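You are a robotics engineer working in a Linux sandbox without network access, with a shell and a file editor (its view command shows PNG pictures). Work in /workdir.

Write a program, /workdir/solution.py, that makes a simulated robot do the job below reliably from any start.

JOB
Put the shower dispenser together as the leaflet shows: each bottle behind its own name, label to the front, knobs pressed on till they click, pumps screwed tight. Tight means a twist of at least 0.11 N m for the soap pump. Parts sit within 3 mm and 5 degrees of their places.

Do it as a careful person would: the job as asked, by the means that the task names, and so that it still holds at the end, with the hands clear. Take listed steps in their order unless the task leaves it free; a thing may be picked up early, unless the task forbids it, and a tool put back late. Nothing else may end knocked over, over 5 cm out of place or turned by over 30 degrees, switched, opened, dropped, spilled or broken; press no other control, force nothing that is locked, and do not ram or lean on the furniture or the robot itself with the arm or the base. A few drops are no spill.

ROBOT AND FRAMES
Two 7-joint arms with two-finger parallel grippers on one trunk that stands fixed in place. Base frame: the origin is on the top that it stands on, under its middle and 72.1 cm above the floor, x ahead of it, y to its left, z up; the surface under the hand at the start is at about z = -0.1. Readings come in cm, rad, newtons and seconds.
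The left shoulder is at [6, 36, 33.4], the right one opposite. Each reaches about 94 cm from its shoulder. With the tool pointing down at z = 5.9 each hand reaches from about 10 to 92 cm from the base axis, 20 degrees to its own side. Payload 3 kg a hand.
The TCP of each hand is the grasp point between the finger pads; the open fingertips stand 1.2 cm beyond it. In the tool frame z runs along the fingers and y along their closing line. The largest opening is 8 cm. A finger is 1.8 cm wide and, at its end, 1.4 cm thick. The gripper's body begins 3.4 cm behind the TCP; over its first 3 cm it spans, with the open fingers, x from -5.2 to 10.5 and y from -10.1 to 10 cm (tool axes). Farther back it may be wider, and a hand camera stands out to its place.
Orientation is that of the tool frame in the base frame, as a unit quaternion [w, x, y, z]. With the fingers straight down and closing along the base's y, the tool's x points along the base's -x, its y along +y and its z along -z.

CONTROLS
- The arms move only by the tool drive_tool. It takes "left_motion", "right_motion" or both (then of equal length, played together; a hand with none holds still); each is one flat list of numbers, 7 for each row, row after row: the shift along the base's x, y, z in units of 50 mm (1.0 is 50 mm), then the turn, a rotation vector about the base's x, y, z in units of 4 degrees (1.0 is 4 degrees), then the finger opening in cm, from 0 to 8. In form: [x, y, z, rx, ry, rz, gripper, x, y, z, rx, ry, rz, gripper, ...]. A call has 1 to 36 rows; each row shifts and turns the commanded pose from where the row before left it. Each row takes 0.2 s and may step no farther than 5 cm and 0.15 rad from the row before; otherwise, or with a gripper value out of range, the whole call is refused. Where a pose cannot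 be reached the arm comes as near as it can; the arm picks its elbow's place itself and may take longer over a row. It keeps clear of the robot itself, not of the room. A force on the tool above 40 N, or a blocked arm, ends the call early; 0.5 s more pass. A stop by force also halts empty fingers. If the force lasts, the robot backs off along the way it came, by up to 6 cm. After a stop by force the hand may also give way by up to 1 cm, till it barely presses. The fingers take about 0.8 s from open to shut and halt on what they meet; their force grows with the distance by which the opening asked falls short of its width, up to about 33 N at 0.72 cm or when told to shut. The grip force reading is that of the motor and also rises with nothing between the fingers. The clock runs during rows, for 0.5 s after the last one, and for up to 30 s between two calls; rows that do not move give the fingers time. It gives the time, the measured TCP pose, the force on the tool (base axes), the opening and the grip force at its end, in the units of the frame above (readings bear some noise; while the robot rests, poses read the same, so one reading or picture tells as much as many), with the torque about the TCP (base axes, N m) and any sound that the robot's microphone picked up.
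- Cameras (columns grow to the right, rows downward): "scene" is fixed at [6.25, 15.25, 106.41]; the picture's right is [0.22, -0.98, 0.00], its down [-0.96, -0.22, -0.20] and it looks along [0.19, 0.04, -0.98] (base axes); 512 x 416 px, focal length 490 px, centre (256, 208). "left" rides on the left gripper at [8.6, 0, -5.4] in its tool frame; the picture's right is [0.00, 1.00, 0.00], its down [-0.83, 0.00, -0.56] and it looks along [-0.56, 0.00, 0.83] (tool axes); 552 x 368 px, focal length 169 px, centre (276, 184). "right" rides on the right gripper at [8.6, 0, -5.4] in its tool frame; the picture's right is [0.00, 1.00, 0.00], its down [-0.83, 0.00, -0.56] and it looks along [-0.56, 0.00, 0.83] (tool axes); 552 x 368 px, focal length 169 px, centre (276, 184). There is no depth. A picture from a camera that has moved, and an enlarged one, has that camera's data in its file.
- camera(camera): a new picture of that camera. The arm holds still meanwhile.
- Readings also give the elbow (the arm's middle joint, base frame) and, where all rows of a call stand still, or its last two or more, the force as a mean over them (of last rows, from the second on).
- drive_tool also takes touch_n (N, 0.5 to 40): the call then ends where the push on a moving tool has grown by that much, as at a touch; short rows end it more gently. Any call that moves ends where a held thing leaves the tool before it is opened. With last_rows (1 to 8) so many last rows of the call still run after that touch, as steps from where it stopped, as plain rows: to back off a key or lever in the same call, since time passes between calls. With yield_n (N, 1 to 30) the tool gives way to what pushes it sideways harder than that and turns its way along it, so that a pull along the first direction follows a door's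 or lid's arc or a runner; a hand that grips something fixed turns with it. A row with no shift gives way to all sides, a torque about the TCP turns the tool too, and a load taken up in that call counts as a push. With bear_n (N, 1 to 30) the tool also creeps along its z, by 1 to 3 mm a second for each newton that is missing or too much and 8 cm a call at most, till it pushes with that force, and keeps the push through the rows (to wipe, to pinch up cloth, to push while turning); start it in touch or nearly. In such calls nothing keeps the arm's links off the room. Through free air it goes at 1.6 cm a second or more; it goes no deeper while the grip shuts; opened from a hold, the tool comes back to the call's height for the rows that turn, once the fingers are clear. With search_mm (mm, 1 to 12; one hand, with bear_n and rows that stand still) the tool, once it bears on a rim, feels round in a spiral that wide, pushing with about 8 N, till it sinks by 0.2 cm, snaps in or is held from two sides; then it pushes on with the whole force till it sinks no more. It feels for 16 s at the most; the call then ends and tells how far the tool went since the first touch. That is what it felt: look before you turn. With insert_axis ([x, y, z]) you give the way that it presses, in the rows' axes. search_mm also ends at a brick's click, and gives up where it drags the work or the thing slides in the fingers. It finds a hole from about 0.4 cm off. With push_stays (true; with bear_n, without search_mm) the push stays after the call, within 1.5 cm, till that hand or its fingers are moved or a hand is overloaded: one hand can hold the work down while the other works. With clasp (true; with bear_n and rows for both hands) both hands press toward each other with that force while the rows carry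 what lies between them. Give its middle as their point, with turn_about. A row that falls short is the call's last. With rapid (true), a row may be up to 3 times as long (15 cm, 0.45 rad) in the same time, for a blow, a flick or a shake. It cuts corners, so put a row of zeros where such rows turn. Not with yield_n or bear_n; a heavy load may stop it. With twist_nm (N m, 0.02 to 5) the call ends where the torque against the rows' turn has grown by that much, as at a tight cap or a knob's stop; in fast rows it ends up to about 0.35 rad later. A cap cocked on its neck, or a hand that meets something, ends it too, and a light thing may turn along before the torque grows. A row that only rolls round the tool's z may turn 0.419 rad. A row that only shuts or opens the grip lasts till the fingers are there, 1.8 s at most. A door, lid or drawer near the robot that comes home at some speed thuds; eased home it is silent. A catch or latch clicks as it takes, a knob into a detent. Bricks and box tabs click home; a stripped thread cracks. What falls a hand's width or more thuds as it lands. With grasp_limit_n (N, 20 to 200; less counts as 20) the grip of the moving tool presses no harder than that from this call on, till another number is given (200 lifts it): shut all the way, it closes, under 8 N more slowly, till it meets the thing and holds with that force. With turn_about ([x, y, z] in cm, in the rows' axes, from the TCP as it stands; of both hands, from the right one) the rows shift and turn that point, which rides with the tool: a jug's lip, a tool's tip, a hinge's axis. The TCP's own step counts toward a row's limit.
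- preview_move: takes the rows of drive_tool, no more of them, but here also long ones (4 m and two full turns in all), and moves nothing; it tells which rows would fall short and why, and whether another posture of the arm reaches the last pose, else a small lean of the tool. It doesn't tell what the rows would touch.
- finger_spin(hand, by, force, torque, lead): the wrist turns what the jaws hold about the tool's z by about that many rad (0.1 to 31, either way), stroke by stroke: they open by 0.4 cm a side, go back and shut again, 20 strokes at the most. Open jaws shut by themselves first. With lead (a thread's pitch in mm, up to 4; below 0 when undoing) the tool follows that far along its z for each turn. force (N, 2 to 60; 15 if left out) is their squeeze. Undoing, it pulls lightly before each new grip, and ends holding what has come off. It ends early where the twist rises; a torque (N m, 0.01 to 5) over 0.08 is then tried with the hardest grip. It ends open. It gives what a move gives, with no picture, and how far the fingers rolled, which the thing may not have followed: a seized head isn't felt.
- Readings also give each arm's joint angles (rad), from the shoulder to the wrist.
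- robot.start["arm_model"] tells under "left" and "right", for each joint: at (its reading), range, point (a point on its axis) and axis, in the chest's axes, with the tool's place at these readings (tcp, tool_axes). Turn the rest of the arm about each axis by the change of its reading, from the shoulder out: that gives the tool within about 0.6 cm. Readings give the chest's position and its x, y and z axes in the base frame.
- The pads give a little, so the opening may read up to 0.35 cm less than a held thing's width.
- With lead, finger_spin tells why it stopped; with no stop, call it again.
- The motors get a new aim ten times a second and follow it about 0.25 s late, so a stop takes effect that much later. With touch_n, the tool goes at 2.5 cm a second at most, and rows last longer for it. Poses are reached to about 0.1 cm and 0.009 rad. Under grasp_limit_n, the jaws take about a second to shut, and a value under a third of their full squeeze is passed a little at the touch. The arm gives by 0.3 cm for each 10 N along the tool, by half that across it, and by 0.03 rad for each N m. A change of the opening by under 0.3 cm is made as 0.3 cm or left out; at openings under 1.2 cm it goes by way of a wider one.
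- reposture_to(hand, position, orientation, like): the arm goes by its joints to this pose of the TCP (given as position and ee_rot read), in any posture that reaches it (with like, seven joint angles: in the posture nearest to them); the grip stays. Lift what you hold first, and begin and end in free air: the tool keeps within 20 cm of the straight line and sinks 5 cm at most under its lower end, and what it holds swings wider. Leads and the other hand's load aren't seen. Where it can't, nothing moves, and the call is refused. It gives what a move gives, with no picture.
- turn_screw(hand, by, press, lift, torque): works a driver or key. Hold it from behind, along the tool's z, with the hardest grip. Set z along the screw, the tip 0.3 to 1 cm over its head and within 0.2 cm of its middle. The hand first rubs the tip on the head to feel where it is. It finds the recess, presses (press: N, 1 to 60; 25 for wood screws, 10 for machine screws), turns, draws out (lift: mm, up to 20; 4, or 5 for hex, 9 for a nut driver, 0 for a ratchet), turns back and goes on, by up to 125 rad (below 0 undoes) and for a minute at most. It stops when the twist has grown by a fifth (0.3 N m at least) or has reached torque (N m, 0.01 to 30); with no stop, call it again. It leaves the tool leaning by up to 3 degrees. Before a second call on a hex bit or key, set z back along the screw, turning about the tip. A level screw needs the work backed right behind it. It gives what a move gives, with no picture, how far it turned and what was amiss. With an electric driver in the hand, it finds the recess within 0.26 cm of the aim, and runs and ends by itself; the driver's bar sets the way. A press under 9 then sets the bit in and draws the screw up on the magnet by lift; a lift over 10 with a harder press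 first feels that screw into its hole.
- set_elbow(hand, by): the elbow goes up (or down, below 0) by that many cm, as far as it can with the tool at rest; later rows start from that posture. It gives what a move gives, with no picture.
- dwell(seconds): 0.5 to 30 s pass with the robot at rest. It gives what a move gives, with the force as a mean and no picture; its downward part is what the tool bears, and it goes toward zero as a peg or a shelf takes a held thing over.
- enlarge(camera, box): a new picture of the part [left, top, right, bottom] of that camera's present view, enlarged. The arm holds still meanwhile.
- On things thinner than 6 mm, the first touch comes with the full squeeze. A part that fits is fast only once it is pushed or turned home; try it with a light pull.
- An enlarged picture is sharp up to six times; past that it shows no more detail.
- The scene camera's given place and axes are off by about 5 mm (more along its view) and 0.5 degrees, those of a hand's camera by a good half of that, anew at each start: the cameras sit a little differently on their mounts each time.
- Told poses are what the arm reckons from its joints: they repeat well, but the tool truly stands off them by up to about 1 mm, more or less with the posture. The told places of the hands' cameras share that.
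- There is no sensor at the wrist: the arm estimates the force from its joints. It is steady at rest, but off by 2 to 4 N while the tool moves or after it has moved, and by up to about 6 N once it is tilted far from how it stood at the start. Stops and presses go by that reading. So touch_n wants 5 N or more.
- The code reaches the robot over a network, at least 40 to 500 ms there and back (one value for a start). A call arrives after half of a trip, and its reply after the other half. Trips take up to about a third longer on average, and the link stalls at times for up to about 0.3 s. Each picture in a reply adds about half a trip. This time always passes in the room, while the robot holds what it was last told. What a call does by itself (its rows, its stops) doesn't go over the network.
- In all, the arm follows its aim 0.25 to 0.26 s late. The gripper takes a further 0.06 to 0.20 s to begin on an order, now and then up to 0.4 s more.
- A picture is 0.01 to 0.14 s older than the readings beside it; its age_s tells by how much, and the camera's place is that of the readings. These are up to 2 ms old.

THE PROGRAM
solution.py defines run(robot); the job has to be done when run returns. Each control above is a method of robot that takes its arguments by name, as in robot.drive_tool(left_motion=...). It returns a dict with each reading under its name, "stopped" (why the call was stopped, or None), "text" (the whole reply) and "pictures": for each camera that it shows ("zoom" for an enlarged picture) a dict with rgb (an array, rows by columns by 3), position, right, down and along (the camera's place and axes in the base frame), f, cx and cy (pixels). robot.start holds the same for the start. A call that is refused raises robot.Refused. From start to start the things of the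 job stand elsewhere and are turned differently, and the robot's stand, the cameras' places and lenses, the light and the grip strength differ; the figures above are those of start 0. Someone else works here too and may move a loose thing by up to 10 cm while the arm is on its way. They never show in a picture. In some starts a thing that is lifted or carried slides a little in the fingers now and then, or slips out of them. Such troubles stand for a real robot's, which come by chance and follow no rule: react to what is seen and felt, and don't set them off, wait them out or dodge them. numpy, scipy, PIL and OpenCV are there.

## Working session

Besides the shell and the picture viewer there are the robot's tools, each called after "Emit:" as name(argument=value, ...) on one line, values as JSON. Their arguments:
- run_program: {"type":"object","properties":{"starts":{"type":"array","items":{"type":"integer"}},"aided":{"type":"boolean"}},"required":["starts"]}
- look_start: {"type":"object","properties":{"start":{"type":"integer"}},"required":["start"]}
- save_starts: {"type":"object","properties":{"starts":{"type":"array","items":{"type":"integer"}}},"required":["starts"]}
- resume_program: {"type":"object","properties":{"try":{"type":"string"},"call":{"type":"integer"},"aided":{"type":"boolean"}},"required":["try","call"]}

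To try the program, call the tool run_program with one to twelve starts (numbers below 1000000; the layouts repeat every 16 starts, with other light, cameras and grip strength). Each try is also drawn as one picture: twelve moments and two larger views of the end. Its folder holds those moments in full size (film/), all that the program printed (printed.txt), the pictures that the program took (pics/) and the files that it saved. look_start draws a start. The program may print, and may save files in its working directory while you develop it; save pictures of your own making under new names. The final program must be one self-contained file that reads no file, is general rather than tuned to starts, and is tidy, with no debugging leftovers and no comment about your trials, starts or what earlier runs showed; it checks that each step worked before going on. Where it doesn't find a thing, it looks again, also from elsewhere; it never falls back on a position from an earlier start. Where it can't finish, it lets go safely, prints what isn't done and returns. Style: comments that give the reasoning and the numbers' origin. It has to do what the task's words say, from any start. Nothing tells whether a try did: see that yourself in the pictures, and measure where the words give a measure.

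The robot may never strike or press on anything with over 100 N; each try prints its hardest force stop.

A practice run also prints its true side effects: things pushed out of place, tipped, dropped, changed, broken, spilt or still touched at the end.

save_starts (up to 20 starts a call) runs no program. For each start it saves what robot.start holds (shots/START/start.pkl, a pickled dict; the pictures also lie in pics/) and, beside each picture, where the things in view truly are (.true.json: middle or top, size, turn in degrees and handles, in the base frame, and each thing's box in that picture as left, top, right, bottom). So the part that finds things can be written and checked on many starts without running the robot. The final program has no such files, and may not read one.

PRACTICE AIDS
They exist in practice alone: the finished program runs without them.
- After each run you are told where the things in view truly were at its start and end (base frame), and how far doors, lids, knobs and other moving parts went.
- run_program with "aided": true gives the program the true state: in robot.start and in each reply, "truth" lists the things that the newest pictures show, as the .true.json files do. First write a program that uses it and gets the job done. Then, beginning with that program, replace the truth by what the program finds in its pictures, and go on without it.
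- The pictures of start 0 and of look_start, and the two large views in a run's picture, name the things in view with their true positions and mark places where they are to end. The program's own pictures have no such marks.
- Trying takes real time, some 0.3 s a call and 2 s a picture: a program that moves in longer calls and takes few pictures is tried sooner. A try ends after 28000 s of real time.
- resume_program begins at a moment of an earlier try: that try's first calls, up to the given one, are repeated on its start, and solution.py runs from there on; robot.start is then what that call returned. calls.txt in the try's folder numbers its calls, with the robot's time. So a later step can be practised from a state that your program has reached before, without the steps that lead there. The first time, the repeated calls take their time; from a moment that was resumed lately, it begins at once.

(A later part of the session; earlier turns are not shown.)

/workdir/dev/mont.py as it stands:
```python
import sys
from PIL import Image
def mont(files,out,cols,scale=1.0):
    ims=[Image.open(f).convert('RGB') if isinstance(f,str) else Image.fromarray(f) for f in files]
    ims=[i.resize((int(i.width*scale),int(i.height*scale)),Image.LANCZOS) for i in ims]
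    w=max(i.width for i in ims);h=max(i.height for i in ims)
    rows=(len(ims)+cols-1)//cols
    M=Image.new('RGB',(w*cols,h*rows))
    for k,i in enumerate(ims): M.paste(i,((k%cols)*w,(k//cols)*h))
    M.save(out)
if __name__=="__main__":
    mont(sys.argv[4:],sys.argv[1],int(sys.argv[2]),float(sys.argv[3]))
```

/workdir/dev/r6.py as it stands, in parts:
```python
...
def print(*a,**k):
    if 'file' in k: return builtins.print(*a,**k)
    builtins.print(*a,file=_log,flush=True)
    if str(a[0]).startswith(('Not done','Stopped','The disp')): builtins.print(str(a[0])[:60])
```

Emit:
run_program(starts=[4000,4001,4002,4003,4004,4005,4006,4007,4008,4009,4010,4011])

```text
start 4000: the program ran to its end; ended at 1118 s after 576 calls; force stops 0; side effects: none; picture: runs/064_start4000/film.png
truly, at the start (base frame, cm): dispenser caddy middle [39.4, 28.3, 5.3], turned -102.0 degrees; drip dish middle [16.3, 7.1, 0.0], turned -77.0 degrees; shampoo bottle middle [28.1, 55.7, 5.2], turned -43.0 degrees; body wash bottle middle [28.8, 44.9, 5.2], turned -89.0 degrees; locking bar middle [37.1, 56.2, 0.6], turned -84.0 degrees; lock knob middle [23.1, 6.1, 0.3], turned -102.0 degrees; lock knob middle [36.1, -1.5, 0.3], turned -98.0 degrees; soap pump middle [41.9, 6.4, 6.5], turned -84.0 degrees; soap pump middle [42.6, -0.5, 6.5], turned -84.0 degrees; soap pump middle [43.3, -7.5, 6.5], turned -84.0 degrees; leaflet middle [59.0, 33.9, 12.5], turned -85.0 degrees
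truly, at the end (base frame, cm): dispenser caddy middle [39.4, 28.3, 5.3], turned -102.0 degrees; drip dish middle [36.7, 28.9, 0.8], turned 78.0 degrees; shampoo bottle middle [43.0, 34.5, 6.0], turned -103.0 degrees; conditioner bottle middle [41.6, 27.9, 6.0], turned -103.0 degrees; body wash bottle middle [40.2, 21.2, 6.0], turned -103.0 degrees; locking bar middle [41.6, 27.8, 9.5], turned -102.0 degrees; lock knob middle [43.8, 38.4, 10.9], turned -22.0 degrees; lock knob middle [39.4, 17.3, 10.9], turned -38.0 degrees; soap pump middle [39.2, 21.4, 8.0], turned -102.0 degrees; soap pump middle [40.6, 28.1, 8.0], turned -102.0 degrees; soap pump middle [42.0, 34.7, 8.0], turned -101.0 degrees; leaflet middle [59.0, 33.9, 12.5], turned -85.0 degrees
third pump: the third pump has slid in the fingers, so its way is planned anew
The dispenser is put together.

start 4001: the program ran to its end; ended at 1080 s after 639 calls; force stops 0; side effects: none; picture: runs/064_start4001/film.png
truly, at the start (base frame, cm): dispenser caddy middle [37.7, 24.5, 5.6], turned -68.0 degrees; drip dish middle [22.1, 9.9, 0.3], turned -81.0 degrees; shampoo bottle middle [20.1, 53.1, 5.5], turned -82.0 degrees; conditioner bottle middle [27.5, 64.0, 5.5], turned -132.0 degrees; body wash bottle middle [29.6, 42.9, 5.5], turned -104.0 degrees; locking bar middle [38.9, 53.1, 0.9], turned -91.0 degrees; lock knob middle [34.8, 7.3, 0.6], turned -99.0 degrees; lock knob middle [29.6, 5.3, 0.6], turned -114.0 degrees; soap pump middle [38.3, 3.1, 6.8], turned -91.0 degrees; soap pump middle [38.2, -3.9, 6.8], turned -91.0 degrees; soap pump middle [38.1, -10.9, 6.8], turned -91.0 degrees; leaflet middle [59.4, 28.4, 12.8], turned -89.0 degrees
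truly, at the end (base frame, cm): dispenser caddy middle [37.7, 24.5, 5.6], turned -68.0 degrees; drip dish middle [35.1, 23.4, 1.1], turned 112.0 degrees; shampoo bottle middle [37.3, 31.6, 6.3], turned -70.0 degrees; conditioner bottle middle [39.8, 25.3, 6.3], turned -69.0 degrees; body wash bottle middle [42.3, 19.0, 6.3], turned -70.0 degrees; locking bar middle [39.8, 25.3, 9.8], turned 112.0 degrees; lock knob middle [43.8, 15.3, 11.2], turned 47.0 degrees; lock knob middle [35.8, 35.3, 11.2], turned -124.0 degrees; soap pump middle [41.4, 18.6, 8.3], turned -69.0 degrees; soap pump middle [38.9, 24.9, 8.3], turned -68.0 degrees; soap pump middle [36.4, 31.3, 8.3], turned -72.0 degrees; leaflet middle [59.4, 28.4, 12.8], turned -89.0 degrees
drip dish: the drip dish slipped out of the fingers
The dispenser is put together.

start 4002: the program ran to its end; ended at 934 s after 562 calls; force stops 0; side effects: none; picture: runs/064_start4002/film.png
truly, at the start (base frame, cm): dispenser caddy middle [40.7, -19.9, 5.0], turned -82.0 degrees; drip dish middle [29.3, -40.5, -0.2], turned -75.0 degrees; shampoo bottle middle [23.4, 5.8, 5.0], turned -66.0 degrees; conditioner bottle middle [26.1, 17.1, 5.0], turned -66.0 degrees; body wash bottle middle [15.9, -12.8, 5.0], turned -105.0 degrees; locking bar middle [39.6, 8.2, 0.3], turned -84.0 degrees; lock knob middle [38.3, -38.4, 0.0], turned -95.0 degrees; lock knob middle [39.3, -51.8, 0.0], turned -117.0 degrees; soap pump middle [44.9, -41.6, 6.3], turned -84.0 degrees; soap pump middle [45.7, -48.5, 6.3], turned -84.0 degrees; soap pump middle [46.4, -55.5, 6.3], turned -84.0 degrees; leaflet middle [59.2, -25.0, 12.3], turned -84.0 degrees
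truly, at the end (base frame, cm): dispenser caddy middle [40.7, -19.9, 5.0], turned -82.0 degrees; drip dish middle [38.0, -20.4, 0.6], turned 98.0 degrees; shampoo bottle middle [41.9, -12.8, 5.8], turned -83.0 degrees; conditioner bottle middle [42.9, -19.6, 5.8], turned -83.0 degrees; body wash bottle middle [43.9, -26.3, 5.8], turned -83.0 degrees; locking bar middle [42.9, -19.6, 9.3], turned -81.0 degrees; lock knob middle [41.3, -8.9, 10.7], turned -116.0 degrees; lock knob middle [44.5, -30.2, 10.7], turned -1.0 degrees; soap pump middle [41.9, -19.7, 7.8], turned -82.0 degrees; soap pump middle [42.9, -26.4, 7.8], turned -82.0 degrees; soap pump middle [40.9, -13.0, 7.8], turned -82.0 degrees; leaflet middle [59.2, -25.0, 12.3], turned -84.0 degrees
The dispenser is put together.

start 4003: the program ran to its end; ended at 916 s after 552 calls; force stops 0; side effects: none; picture: runs/064_start4003/film.png
truly, at the start (base frame, cm): dispenser caddy middle [39.1, -25.3, 6.0], turned -94.0 degrees; drip dish middle [23.6, -50.3, 0.7], turned -57.0 degrees; shampoo bottle middle [16.3, -5.7, 5.9], turned -69.0 degrees; conditioner bottle middle [30.5, 14.1, 5.9], turned -106.0 degrees; body wash bottle middle [29.0, -2.4, 5.9], turned -113.0 degrees; locking bar middle [41.3, 6.2, 1.3], turned -87.0 degrees; lock knob middle [33.4, -46.5, 1.0], turned -102.0 degrees; lock knob middle [34.2, -55.7, 1.0], turned -62.0 degrees; soap pump middle [42.8, -44.4, 7.2], turned -89.0 degrees; soap pump middle [42.9, -51.4, 7.2], turned -89.0 degrees; soap pump middle [43.1, -58.4, 7.2], turned -89.0 degrees; leaflet middle [63.2, -15.7, 13.2], turned -80.0 degrees
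truly, at the end (base frame, cm): dispenser caddy middle [39.1, -25.3, 6.0], turned -94.0 degrees; drip dish middle [36.4, -25.2, 1.5], turned 86.0 degrees; shampoo bottle middle [41.8, -18.7, 6.7], turned -95.0 degrees; conditioner bottle middle [41.4, -25.5, 6.7], turned -95.0 degrees; body wash bottle middle [40.9, -32.3, 6.7], turned -95.0 degrees; locking bar middle [41.4, -25.5, 10.2], turned -94.0 degrees; lock knob middle [42.1, -14.7, 11.6], turned -49.0 degrees; lock knob middle [40.7, -36.3, 11.6], turned -16.0 degrees; soap pump middle [40.9, -18.6, 8.7], turned -95.0 degrees; soap pump middle [40.4, -25.4, 8.7], turned -94.0 degrees; soap pump middle [39.9, -32.2, 8.7], turned -94.0 degrees; leaflet middle [63.2, -15.7, 13.2], turned -80.0 degrees
The dispenser is put together.

start 4004: the program ran to its end; ended at 1206 s after 674 calls; force stops 0; side effects: none; picture: runs/064_start4004/film.png
truly, at the start (base frame, cm): dispenser caddy middle [39.7, -20.9, 5.8], turned -63.0 degrees; drip dish middle [21.3, -45.5, 0.5], turned -73.0 degrees; shampoo bottle middle [31.1, 10.2, 5.7], turned -77.0 degrees; conditioner bottle middle [19.7, 11.1, 5.7], turned -118.0 degrees; body wash bottle middle [22.7, -3.3, 5.7], turned -79.0 degrees; locking bar middle [44.3, 10.0, 1.1], turned -96.0 degrees; lock knob middle [23.1, -30.2, 0.8], turned -125.0 degrees; lock knob middle [29.9, -47.1, 0.8], turned -107.0 degrees; soap pump middle [39.5, -40.5, 7.0], turned -95.0 degrees; soap pump middle [38.8, -47.5, 7.0], turned -95.0 degrees; soap pump middle [38.2, -54.5, 7.0], turned -95.0 degrees; leaflet middle [63.5, -32.3, 13.0], turned -95.0 degrees
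truly, at the end (base frame, cm): dispenser caddy middle [39.7, -20.9, 5.8], turned -63.0 degrees; drip dish middle [37.2, -22.1, 1.3], turned 117.0 degrees; shampoo bottle middle [38.7, -13.8, 6.5], turned -65.0 degrees; conditioner bottle middle [41.8, -19.8, 6.5], turned -65.0 degrees; body wash bottle middle [44.8, -25.9, 6.5], turned -65.0 degrees; locking bar middle [41.7, -19.9, 10.0], turned 117.0 degrees; lock knob middle [46.6, -29.5, 11.4], turned -159.0 degrees; lock knob middle [36.9, -10.2, 11.4], turned -46.0 degrees; soap pump middle [37.8, -14.2, 8.5], turned -62.0 degrees; soap pump middle [40.9, -20.3, 8.5], turned -64.0 degrees; soap pump middle [43.9, -26.4, 8.5], turned -64.0 degrees; leaflet middle [63.5, -32.3, 13.0], turned -95.0 degrees
drip dish: the drip dish is not where it was
first pump: the first pump has slid in the fingers, so its way is planned anew
The dispenser is put together.

start 4005: the program ran to its end; ended at 1702 s after 874 calls; force stops 0; side effects: none; picture: runs/064_start4005/film.png
truly, at the start (base frame, cm): dispenser caddy middle [29.7, -21.5, 5.5], turned -74.0 degrees; drip dish middle [20.1, -53.7, 0.3], turned -96.0 degrees; shampoo bottle middle [14.5, -3.4, 5.5], turned -66.0 degrees; conditioner bottle middle [20.9, 10.4, 5.5], turned -86.0 degrees; body wash bottle middle [15.5, -12.6, 5.5], turned -84.0 degrees; locking bar middle [37.3, 5.4, 0.8], turned -93.0 degrees; lock knob middle [31.0, -39.0, 0.5], turned -97.0 degrees; soap pump middle [34.7, -44.5, 6.8], turned -93.0 degrees; soap pump middle [34.3, -51.5, 6.8], turned -93.0 degrees; soap pump middle [34.0, -58.5, 6.8], turned -93.0 degrees; leaflet middle [52.8, -14.6, 12.8], turned -92.0 degrees
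truly, at the end (base frame, cm): dispenser caddy middle [29.7, -21.5, 5.5], turned -74.0 degrees; drip dish middle [27.1, -22.3, 1.1], turned -74.0 degrees; shampoo bottle middle [30.0, -14.3, 6.3], turned -75.0 degrees; conditioner bottle middle [31.9, -20.9, 6.3], turned -75.0 degrees; body wash bottle middle [33.8, -27.4, 6.3], turned -75.0 degrees; locking bar middle [31.8, -20.9, 9.7], turned 106.0 degrees; lock knob middle [28.8, -10.5, 11.2], turned 107.0 degrees; lock knob middle [34.9, -31.2, 11.2], turned -73.0 degrees; soap pump middle [32.8, -27.7, 8.3], turned -74.0 degrees; soap pump middle [30.9, -21.1, 8.3], turned -74.0 degrees; soap pump middle [29.0, -14.6, 8.3], turned -75.0 degrees; leaflet middle [52.8, -14.6, 12.8], turned -92.0 degrees
drip dish: the drip dish slipped out of the fingers
drip dish: the drip dish slipped out of the fingers
drip dish: the drip dish slipped out of the fingers
body wash bottle: the body wash bottle slipped out of the fingers
The dispenser is put together.

start 4006: the program ran to its end; ended at 1241 s after 769 calls; force stops 0; side effects: none; picture: runs/064_start4006/film.png
truly, at the start (base frame, cm): dispenser caddy middle [36.9, -14.2, 5.3], turned -105.0 degrees; drip dish middle [24.1, -42.4, 0.0], turned -68.0 degrees; shampoo bottle middle [17.1, 12.4, 5.2], turned -72.0 degrees; conditioner bottle middle [31.4, 14.9, 5.2], turned -136.0 degrees; body wash bottle middle [19.5, 1.8, 5.2], turned -119.0 degrees; locking bar middle [39.6, 14.7, 0.6], turned -90.0 degrees; lock knob middle [34.0, -33.8, 0.3], turned -70.0 degrees; lock knob middle [33.2, -40.7, 0.3], turned -122.0 degrees; soap pump middle [39.9, -35.3, 6.5], turned -90.0 degrees; soap pump middle [39.9, -42.3, 6.5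], turned -90.0 degrees; soap pump middle [40.0, -49.3, 6.5], turned -90.0 degrees; leaflet middle [60.9, -15.6, 12.6], turned -81.0 degrees
truly, at the end (base frame, cm): dispenser caddy middle [33.3, -18.0, 5.3], turned -109.0 degrees; drip dish middle [30.6, -17.1, 0.8], turned 71.0 degrees; shampoo bottle middle [37.7, -12.3, 6.0], turned -111.0 degrees; conditioner bottle middle [35.4, -18.7, 6.0], turned -111.0 degrees; body wash bottle middle [33.2, -25.1, 6.0], turned -111.0 degrees; locking bar middle [35.5, -18.7, 9.5], turned -109.0 degrees; lock knob middle [31.9, -28.9, 11.0], turned 125.0 degrees; lock knob middle [39.0, -8.5, 11.0], turned 72.0 degrees; soap pump middle [32.3, -24.8, 8.0], turned -111.0 degrees; soap pump middle [34.5, -18.4, 8.0], turned -110.0 degrees; leaflet middle [60.9, -15.6, 12.6], turned -81.0 degrees
looking round: the pictures of the caddy do not agree
shampoo bottle: the shampoo bottle slipped out of the fingers
second pump: the second pump has slid in the fingers, so its way is planned anew
The dispenser is put together.

start 4007: the program ran to its end; ended at 1252 s after 657 calls; force stops 0; side effects: none; picture: runs/064_start4007/film.png
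truly, at the start (base frame, cm): dispenser caddy middle [33.5, -24.8, 5.3], turned -98.0 degrees; drip dish middle [17.9, -46.3, 0.1], turned -94.0 degrees; shampoo bottle middle [18.1, 6.4, 5.3], turned -72.0 degrees; conditioner bottle middle [14.1, 15.3, 5.3], turned -76.0 degrees; body wash bottle middle [13.9, -10.7, 5.3], turned -60.0 degrees; locking bar middle [36.3, 6.3, 0.6], turned -92.0 degrees; lock knob middle [28.1, -43.2, 0.3], turned -92.0 degrees; lock knob middle [24.5, -52.4, 0.3], turned -115.0 degrees; soap pump middle [34.6, -43.7, 6.6], turned -92.0 degrees; soap pump middle [34.4, -50.7, 6.6], turned -92.0 degrees; soap pump middle [34.2, -57.7, 6.6], turned -92.0 degrees; leaflet middle [58.3, -19.9, 12.6], turned -97.0 degrees
truly, at the end (base frame, cm): dispenser caddy middle [33.5, -24.8, 5.3], turned -98.0 degrees; drip dish middle [30.8, -24.3, 0.9], turned -98.0 degrees; shampoo bottle middle [36.7, -18.3, 6.1], turned -100.0 degrees; conditioner bottle middle [35.7, -25.1, 6.1], turned -100.0 degrees; body wash bottle middle [34.8, -31.8, 6.1], turned -100.0 degrees; locking bar middle [35.7, -25.0, 9.6], turned -98.0 degrees; lock knob middle [34.2, -35.8, 11.0], turned 115.0 degrees; lock knob middle [37.3, -14.4, 11.0], turned -91.0 degrees; soap pump middle [35.7, -18.2, 8.1], turned -99.0 degrees; soap pump middle [34.8, -24.9, 8.1], turned -99.0 degrees; soap pump middle [33.8, -31.6, 8.1], turned -100.0 degrees; leaflet middle [58.3, -19.9, 12.6], turned -97.0 degrees
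The dispenser is put together.

start 4008: the program ran to its end; ended at 1282 s after 711 calls; force stops 0; side effects: none; picture: runs/064_start4008/film.png
truly, at the start (base frame, cm): dispenser caddy middle [40.2, -17.0, 6.0], turned -62.0 degrees; drip dish middle [25.0, -39.6, 0.8], turned -99.0 degrees; shampoo bottle middle [14.1, 10.0, 6.0], turned -45.0 degrees; conditioner bottle middle [28.1, 12.0, 6.0], turned -112.0 degrees; body wash bottle middle [20.8, -5.3, 6.0], turned -48.0 degrees; locking bar middle [37.4, 12.0, 1.3], turned -86.0 degrees; lock knob middle [33.9, -34.9, 1.0], turned -89.0 degrees; lock knob middle [32.4, -46.9, 1.0], turned -60.0 degrees; soap pump middle [40.9, -37.9, 7.3], turned -86.0 degrees; soap pump middle [41.4, -44.9, 7.3], turned -86.0 degrees; soap pump middle [41.8, -51.9, 7.3], turned -86.0 degrees; leaflet middle [61.7, -17.3, 13.3], turned -86.0 degrees
truly, at the end (base frame, cm): dispenser caddy middle [40.2, -16.9, 6.0], turned -62.0 degrees; drip dish middle [37.8, -18.3, 1.6], turned 118.0 degrees; shampoo bottle middle [39.0, -9.8, 6.8], turned -64.0 degrees; conditioner bottle middle [42.2, -15.9, 6.8], turned -64.0 degrees; body wash bottle middle [45.4, -21.9, 6.8], turned -64.0 degrees; locking bar middle [42.2, -15.9, 10.2], turned 118.0 degrees; lock knob middle [47.3, -25.4, 11.7], turned -94.0 degrees; lock knob middle [37.1, -6.3, 11.7], turned 121.0 degrees; soap pump middle [38.1, -10.3, 8.8], turned -62.0 degrees; soap pump middle [41.3, -16.3, 8.8], turned -62.0 degrees; soap pump middle [44.5, -22.3, 8.8], turned -63.0 degrees; leaflet middle [61.7, -17.3, 13.3], turned -86.0 degrees
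conditioner bottle: the conditioner bottle slipped out of the fingers
conditioner bottle: the conditioner bottle slipped out of the fingers
locking bar: the locking bar did not go down into its place
The dispenser is put together.

start 4009: the program ran to its end; ended at 1381 s after 752 calls; force stops 0; side effects: none; picture: runs/064_start4009/film.png
truly, at the start (base frame, cm): dispenser caddy middle [26.9, -14.1, 5.2], turned -53.0 degrees; drip dish middle [33.3, -41.6, 0.0], turned -73.0 degrees; shampoo bottle middle [6.1, 9.6, 5.2], turned -8.0 degrees; conditioner bottle middle [-3.8, 19.7, 5.2], turned -77.0 degrees; body wash bottle middle [5.6, -10.1, 5.2], turned -34.0 degrees; locking bar middle [12.8, 15.5, 0.5], turned -42.0 degrees; lock knob middle [42.9, -26.8, 0.2], turned -42.0 degrees; lock knob middle [43.8, -34.7, 0.2], turned -44.0 degrees; soap pump middle [46.3, -21.3, 6.5], turned -47.0 degrees; soap pump middle [51.0, -26.5, 6.5], turned -47.0 degrees; soap pump middle [55.8, -31.6, 6.5], turned -47.0 degrees; leaflet middle [44.0, 5.2, 12.5], turned -50.0 degrees
truly, at the end (base frame, cm): dispenser caddy middle [26.9, -14.1, 5.2], turned -53.0 degrees; drip dish middle [24.7, -15.8, 0.8], turned 127.0 degrees; shampoo bottle middle [24.6, -7.3, 6.0], turned -54.0 degrees; conditioner bottle middle [28.7, -12.7, 6.0], turned -54.0 degrees; body wash bottle middle [32.8, -18.1, 6.0], turned -54.0 degrees; locking bar middle [28.7, -12.7, 9.4], turned 127.0 degrees; lock knob middle [35.2, -21.3, 10.9], turned 23.0 degrees; lock knob middle [22.2, -4.1, 10.9], turned -35.0 degrees; soap pump middle [32.0, -18.7, 8.0], turned -53.0 degrees; soap pump middle [27.9, -13.3, 8.0], turned -53.0 degrees; soap pump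 middle [23.8, -7.9, 8.0], turned -53.0 degrees; leaflet middle [44.0, 5.2, 12.5], turned -50.0 degrees
The dispenser is put together.

start 4010: the program ran to its end; ended at 992 s after 608 calls; force stops 0; side effects: none; picture: runs/064_start4010/film.png
truly, at the start (base frame, cm): dispenser caddy middle [39.2, -21.3, 5.8], turned -67.0 degrees; drip dish middle [17.7, -44.0, 0.6], turned -101.0 degrees; shampoo bottle middle [19.3, 9.8, 5.8], turned -54.0 degrees; conditioner bottle middle [34.0, 10.7, 5.8], turned -116.0 degrees; body wash bottle middle [22.4, -10.3, 5.8], turned -109.0 degrees; locking bar middle [42.4, 10.1, 1.1], turned -95.0 degrees; lock knob middle [32.0, -37.0, 0.8], turned -69.0 degrees; lock knob middle [28.5, -45.1, 0.8], turned -115.0 degrees; soap pump middle [37.3, -40.4, 7.1], turned -96.0 degrees; soap pump middle [36.6, -47.3, 7.1], turned -96.0 degrees; soap pump middle [35.9, -54.3, 7.1], turned -96.0 degrees; leaflet middle [61.9, -19.2, 13.1], turned -96.0 degrees
truly, at the end (base frame, cm): dispenser caddy middle [39.2, -21.3, 5.8], turned -67.0 degrees; drip dish middle [36.6, -22.5, 1.4], turned 113.0 degrees; shampoo bottle middle [38.5, -14.2, 6.6], turned -68.0 degrees; conditioner bottle middle [41.3, -20.4, 6.6], turned -68.0 degrees; body wash bottle middle [44.0, -26.6, 6.6], turned -68.0 degrees; locking bar middle [41.3, -20.4, 10.1], turned -66.0 degrees; lock knob middle [37.0, -10.5, 11.5], turned -76.0 degrees; lock knob middle [45.6, -30.3, 11.5], turned 31.0 degrees; soap pump middle [43.0, -27.0, 8.6], turned -67.0 degrees; soap pump middle [37.6, -14.5, 8.6], turned -67.0 degrees; soap pump middle [40.3, -20.8, 8.6], turned -67.0 degrees; leaflet middle [61.9, -19.2, 13.1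], turned -96.0 degrees
The dispenser is put together.

start 4011: the program ran to its end; ended at 1003 s after 580 calls; force stops 0; side effects: none; picture: runs/064_start4011/film.png
truly, at the start (base frame, cm): dispenser caddy middle [35.6, -16.7, 6.0], turned -96.0 degrees; drip dish middle [18.8, -31.8, 0.7], turned -110.0 degrees; shampoo bottle middle [20.5, -1.0, 5.9], turned -90.0 degrees; conditioner bottle middle [34.8, 9.1, 5.9], turned -86.0 degrees; body wash bottle middle [28.0, 1.5, 5.9], turned -79.0 degrees; locking bar middle [43.1, 9.4, 1.3], turned -93.0 degrees; lock knob middle [28.3, -39.8, 1.0], turned -87.0 degrees; lock knob middle [26.5, -48.6, 1.0], turned -60.0 degrees; soap pump middle [40.8, -40.6, 7.2], turned -93.0 degrees; soap pump middle [40.4, -47.6, 7.2], turned -93.0 degrees; soap pump middle [40.1, -54.6, 7.2], turned -93.0 degrees; leaflet middle [56.0, -23.5, 13.3], turned -93.0 degrees
truly, at the end (base frame, cm): dispenser caddy middle [35.6, -16.7, 6.0], turned -96.0 degrees; drip dish middle [32.8, -16.4, 1.5], turned 84.0 degrees; shampoo bottle middle [38.5, -10.2, 6.7], turned -97.0 degrees; conditioner bottle middle [37.8, -17.0, 6.7], turned -98.0 degrees; body wash bottle middle [37.1, -23.7, 6.7], turned -98.0 degrees; locking bar middle [37.8, -17.0, 10.2], turned -96.0 degrees; lock knob middle [36.6, -27.7, 11.7], turned -66.0 degrees; lock knob middle [39.0, -6.2, 11.7], turned -34.0 degrees; soap pump middle [37.5, -10.1, 8.7], turned -95.0 degrees; soap pump middle [36.8, -16.9, 8.7], turned -97.0 degrees; soap pump middle [36.1, -23.6, 8.7], turned -96.0 degrees; leaflet middle [56.0, -23.5, 13.3], turned -93.0 degrees
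The dispenser is put together.
```

View /workdir/runs/064_start4006/film.png

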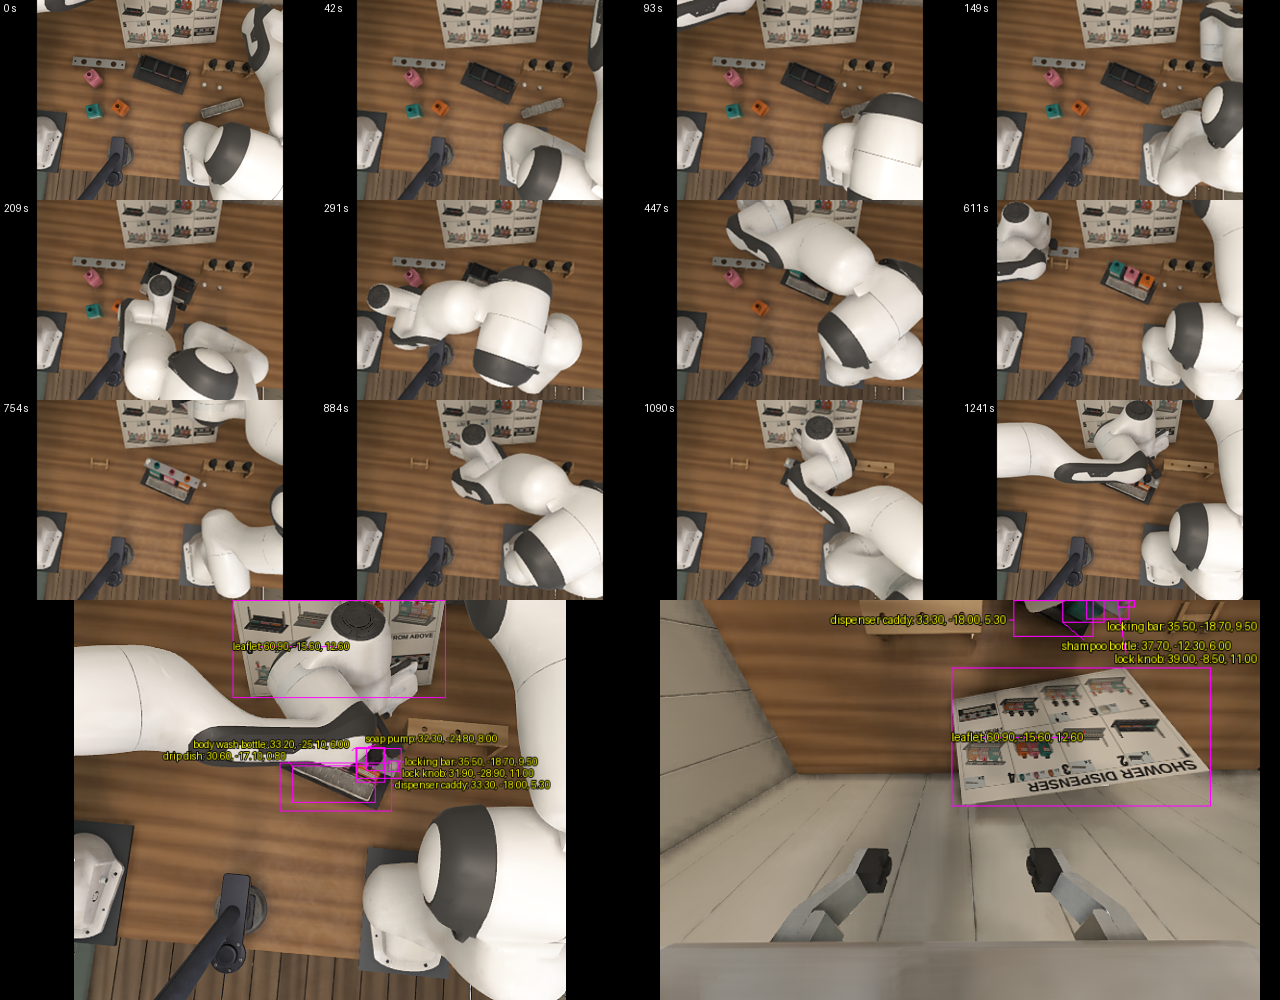

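```bash
cd /workdir && ls runs/064_start4006 runs/064_start4006/film && head -40 runs/064_start4006/calls.txt | cut -c1-200
```

```text
runs/064_start4006:
calls.txt
film
film.png
pics
printed.txt
solution.py

runs/064_start4006/film:
00_0s.png
01_42s.png
02_93s.png
03_149s.png
04_209s.png
05_291s.png
06_447s.png
07_611s.png
08_754s.png
09_884s.png
10_1090s.png
11_1241s.png
1 4.1 s drive_tool
2 5.5 s reposture_to
3 6.8 s reposture_to
4 7.9 s dwell
5 8.0 s camera
6 10.0 s reposture_to
7 12.3 s reposture_to
8 13.4 s dwell
9 13.5 s camera
10 15.7 s reposture_to
11 16.8 s dwell
12 16.9 s camera
13 19.3 s reposture_to
14 21.2 s reposture_to
15 22.3 s dwell
16 22.4 s camera
17 30.8 s reposture_to
18 32.5 s reposture_to
19 33.6 s dwell
20 33.7 s enlarge
21 33.9 s enlarge
22 34.1 s enlarge
23 36.2 s reposture_to
24 37.3 s dwell
25 37.5 s enlarge
26 37.6 s enlarge
27 37.9 s enlarge
28 38.1 s camera
29 40.6 s reposture_to
30 42.1 s reposture_to
31 43.8 s reposture_to
32 45.5 s reposture_to
33 46.6 s dwell
34 46.7 s enlarge
35 46.9 s enlarge
36 47.1 s enlarge
37 48.9 s reposture_to
38 50.0 s dwell
39 50.2 s enlarge
40 50.4 s enlarge
```

```bash
cd /workdir && cmp solution.py dev/final_v3.py && cmp solution.py runs/064_start4006/solution.py; ls runs/064_start4006/pics/*.png | tail -6; python dev/mont.py /tmp/m4006.png 3 0.8 $(ls runs/064_start4006/pics/*.png | tail -6)
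```

```text
runs/064_start4006/pics/769_zoom.png
runs/064_start4006/pics/770_zoom.png
runs/064_start4006/pics/776_zoom.png
runs/064_start4006/pics/777_zoom.png
runs/064_start4006/pics/826_zoom.png
runs/064_start4006/pics/827_zoom.png
```

View /tmp/m4006.png

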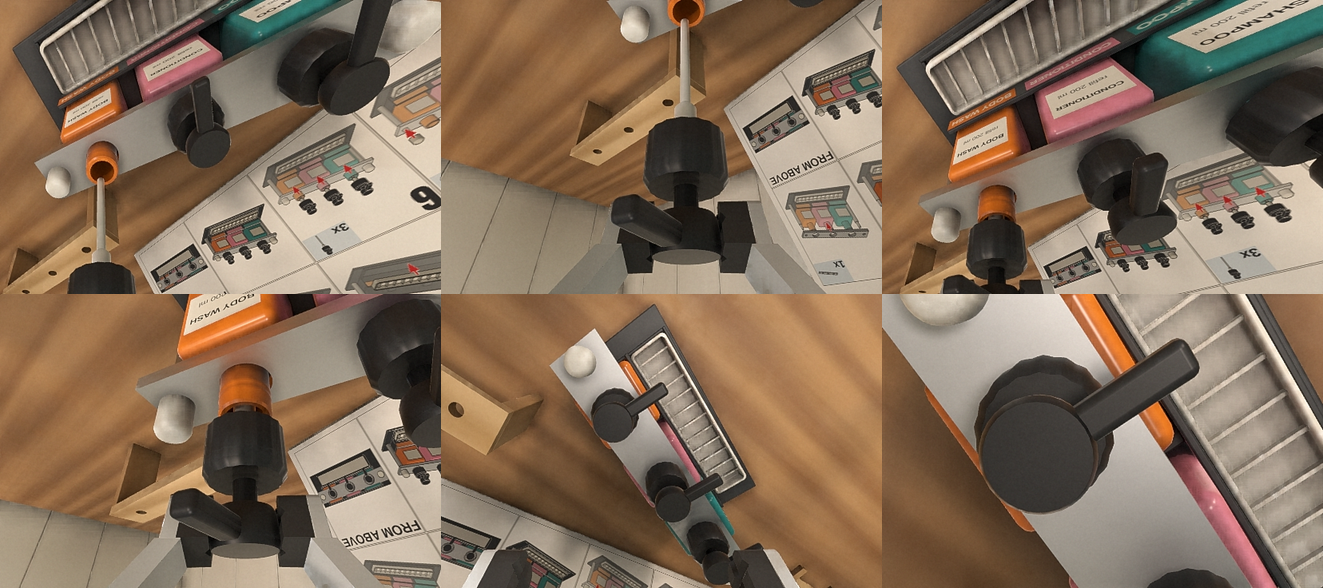

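```bash
cd /workdir && cmp solution.py runs/064_start4006/solution.py && echo same; grep -n -i "start [0-9]\|trial\|run[s]* [0-9]\|debug\|earlier run\|TODO" solution.py | head; grep -n "print(" solution.py; grep -n "^import\|^from" solution.py; python -m pyflakes solution.py 2>/dev/null | head
```

```text
same
453:        todo = np.arange(len(joints))
455:            links = self.chain(joints[todo])
458:            error = np.hstack([(goals[todo, :3, 3] - tool[:, :3, 3]) / 20,
459:                               turn_vector(goals[todo, :3, :3] @ tool[:, :3, :3].transpose(0, 2, 1))])
463:            free = np.ones((len(todo), 7, 1))
468:                aim = joints[todo] + step / np.maximum(1, np.abs(step).max(1, keepdims=True) / 0.5)
469:                free[((aim < self.low + spare) & (joints[todo] < self.low + spare + 0.01))
470:                     | ((aim > self.high - spare) & (joints[todo] > self.high - spare - 0.01))] = 0
472:            todo = todo[going]
473:            joints[todo] = np.clip(aim[going], self.low + spare, self.high - spare)
2899:                print(f"{what}: {trouble}")
2922:        print("A knob has popped loose, so it is pressed on again.")
3016:            print(f"Stopped: {trouble}.")
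3018:    print("Not done: " + ", ".join(missing) if missing else "The dispenser is put together.")
12:import contextlib
13:import copy
14:import itertools
16:import cv2
17:import numpy as np
18:from scipy import ndimage
19:from scipy.sparse.csgraph import dijkstra
20:from scipy.spatial import ConvexHull
21:from scipy.spatial.transform import Rotation
```

```bash
cd /workdir && python - <<'EOF'
import numpy as np
# end truth copied from the reply of runs/064: caddy, dish, 3 bottles, bar, 2 knobs, pumps
T={
4000:"39.4 28.3 5.3 -102;36.7 28.9 .8 78;43 34.5 6 -103;41.6 27.9 6 -103;40.2 21.2 6 -103;41.6 27.8 9.5 -102;43.8 38.4 10.9 0;39.4 17.3 10.9 0;39.2 21.4 8 -102;40.6 28.1 8 -102;42 34.7 8 -101",
4001:"37.7 24.5 5.6 -68;35.1 23.4 1.1 112;37.3 31.6 6.3 -70;39.8 25.3 6.3 -69;42.3 19 6.3 -70;39.8 25.3 9.8 112;43.8 15.3 11.2 0;35.8 35.3 11.2 0;41.4 18.6 8.3 -69;38.9 24.9 8.3 -68;36.4 31.3 8.3 -72",
4002:"40.7 -19.9 5 -82;38 -20.4 .6 98;41.9 -12.8 5.8 -83;42.9 -19.6 5.8 -83;43.9 -26.3 5.8 -83;42.9 -19.6 9.3 -81;41.3 -8.9 10.7 0;44.5 -30.2 10.7 0;41.9 -19.7 7.8 -82;42.9 -26.4 7.8 -82;40.9 -13 7.8 -82",
4003:"39.1 -25.3 6 -94;36.4 -25.2 1.5 86;41.8 -18.7 6.7 -95;41.4 -25.5 6.7 -95;40.9 -32.3 6.7 -95;41.4 -25.5 10.2 -94;42.1 -14.7 11.6 0;40.7 -36.3 11.6 0;40.9 -18.6 8.7 -95;40.4 -25.4 8.7 -94;39.9 -32.2 8.7 -94",
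4004:"39.7 -20.9 5.8 -63;37.2 -22.1 1.3 117;38.7 -13.8 6.5 -65;41.8 -19.8 6.5 -65;44.8 -25.9 6.5 -65;41.7 -19.9 10 117;46.6 -29.5 11.4 0;36.9 -10.2 11.4 0;37.8 -14.2 8.5 -62;40.9 -20.3 8.5 -64;43.9 -26.4 8.5 -64",
4005:"29.7 -21.5 5.5 -74;27.1 -22.3 1.1 -74;30 -14.3 6.3 -75;31.9 -20.9 6.3 -75;33.8 -27.4 6.3 -75;31.8 -20.9 9.7 106;28.8 -10.5 11.2 0;34.9 -31.2 11.2 0;32.8 -27.7 8.3 -74;30.9 -21.1 8.3 -74;29 -14.6 8.3 -75",
4006:"33.3 -18 5.3 -109;30.6 -17.1 .8 71;37.7 -12.3 6 -111;35.4 -18.7 6 -111;33.2 -25.1 6 -111;35.5 -18.7 9.5 -109;31.9 -28.9 11 0;39 -8.5 11 0;32.3 -24.8 8 -111;34.5 -18.4 8 -110",
4007:"33.5 -24.8 5.3 -98;30.8 -24.3 .9 -98;36.7 -18.3 6.1 -100;35.7 -25.1 6.1 -100;34.8 -31.8 6.1 -100;35.7 -25 9.6 -98;34.2 -35.8 11 0;37.3 -14.4 11 0;35.7 -18.2 8.1 -99;34.8 -24.9 8.1 -99;33.8 -31.6 8.1 -100",
4008:"40.2 -16.9 6 -62;37.8 -18.3 1.6 118;39 -9.8 6.8 -64;42.2 -15.9 6.8 -64;45.4 -21.9 6.8 -64;42.2 -15.9 10.2 118;47.3 -25.4 11.7 0;37.1 -6.3 11.7 0;38.1 -10.3 8.8 -62;41.3 -16.3 8.8 -62;44.5 -22.3 8.8 -63",
4009:"26.9 -14.1 5.2 -53;24.7 -15.8 .8 127;24.6 -7.3 6 -54;28.7 -12.7 6 -54;32.8 -18.1 6 -54;28.7 -12.7 9.4 127;35.2 -21.3 10.9 0;22.2 -4.1 10.9 0;32 -18.7 8 -53;27.9 -13.3 8 -53;23.8 -7.9 8 -53",
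4010:"39.2 -21.3 5.8 -67;36.6 -22.5 1.4 113;38.5 -14.2 6.6 -68;41.3 -20.4 6.6 -68;44 -26.6 6.6 -68;41.3 -20.4 10.1 -66;37 -10.5 11.5 0;45.6 -30.3 11.5 0;43 -27 8.6 -67;37.6 -14.5 8.6 -67;40.3 -20.8 8.6 -67",
4011:"35.6 -16.7 6 -96;32.8 -16.4 1.5 84;38.5 -10.2 6.7 -97;37.8 -17 6.7 -98;37.1 -23.7 6.7 -98;37.8 -17 10.2 -96;36.6 -27.7 11.7 0;39 -6.2 11.7 0;37.5 -10.1 8.7 -95;36.8 -16.9 8.7 -97;36.1 -23.6 8.7 -96"}
seats=[[(0,-2.75,-4.45)],[(-6.8,2.25,.75)],[(0,2.25,.75)],[(6.8,2.25,.75)],[(0,2.25,4.25)]]+[[(x,2.25,5.65) for x in(-10.8,10.8)]]*2+[[(x,1.28,2.75) for x in(-6.8,0,6.8)]]*3
sym=[180,360,360,360,180,0,0,360,360,360]
for s,t in T.items():
    a=np.array([[float(v) for v in r.split()] for r in t.split(';')]);c=a[0];h=np.radians(c[3])
    R=np.array([[np.cos(h),-np.sin(h),0],[np.sin(h),np.cos(h),0],[0,0,1]])
    d=[np.linalg.norm(np.array(q)-(p[:3]-c[:3])@R,axis=1).min() for p,q in zip(a[1:],seats)]
    g=[abs((p[3]-c[3]+m/2)%m-m/2) for p,m in zip(a[1:],sym) if m]
    print(s,len(d),'parts; worst %.1f mm, %.0f deg'%(10*max(d),max(g)))
EOF
```

```text
4000 10 parts; worst 1.0 mm, 1 deg
4001 10 parts; worst 1.0 mm, 4 deg
4002 10 parts; worst 1.3 mm, 1 deg
4003 10 parts; worst 1.4 mm, 1 deg
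4004 10 parts; worst 1.3 mm, 2 deg
4005 10 parts; worst 1.0 mm, 1 deg
4006 9 parts; worst 1.1 mm, 2 deg
4007 10 parts; worst 1.3 mm, 2 deg
4008 10 parts; worst 1.2 mm, 2 deg
4009 10 parts; worst 0.9 mm, 1 deg
4010 10 parts; worst 1.5 mm, 1 deg
4011 10 parts; worst 1.2 mm, 2 deg
```

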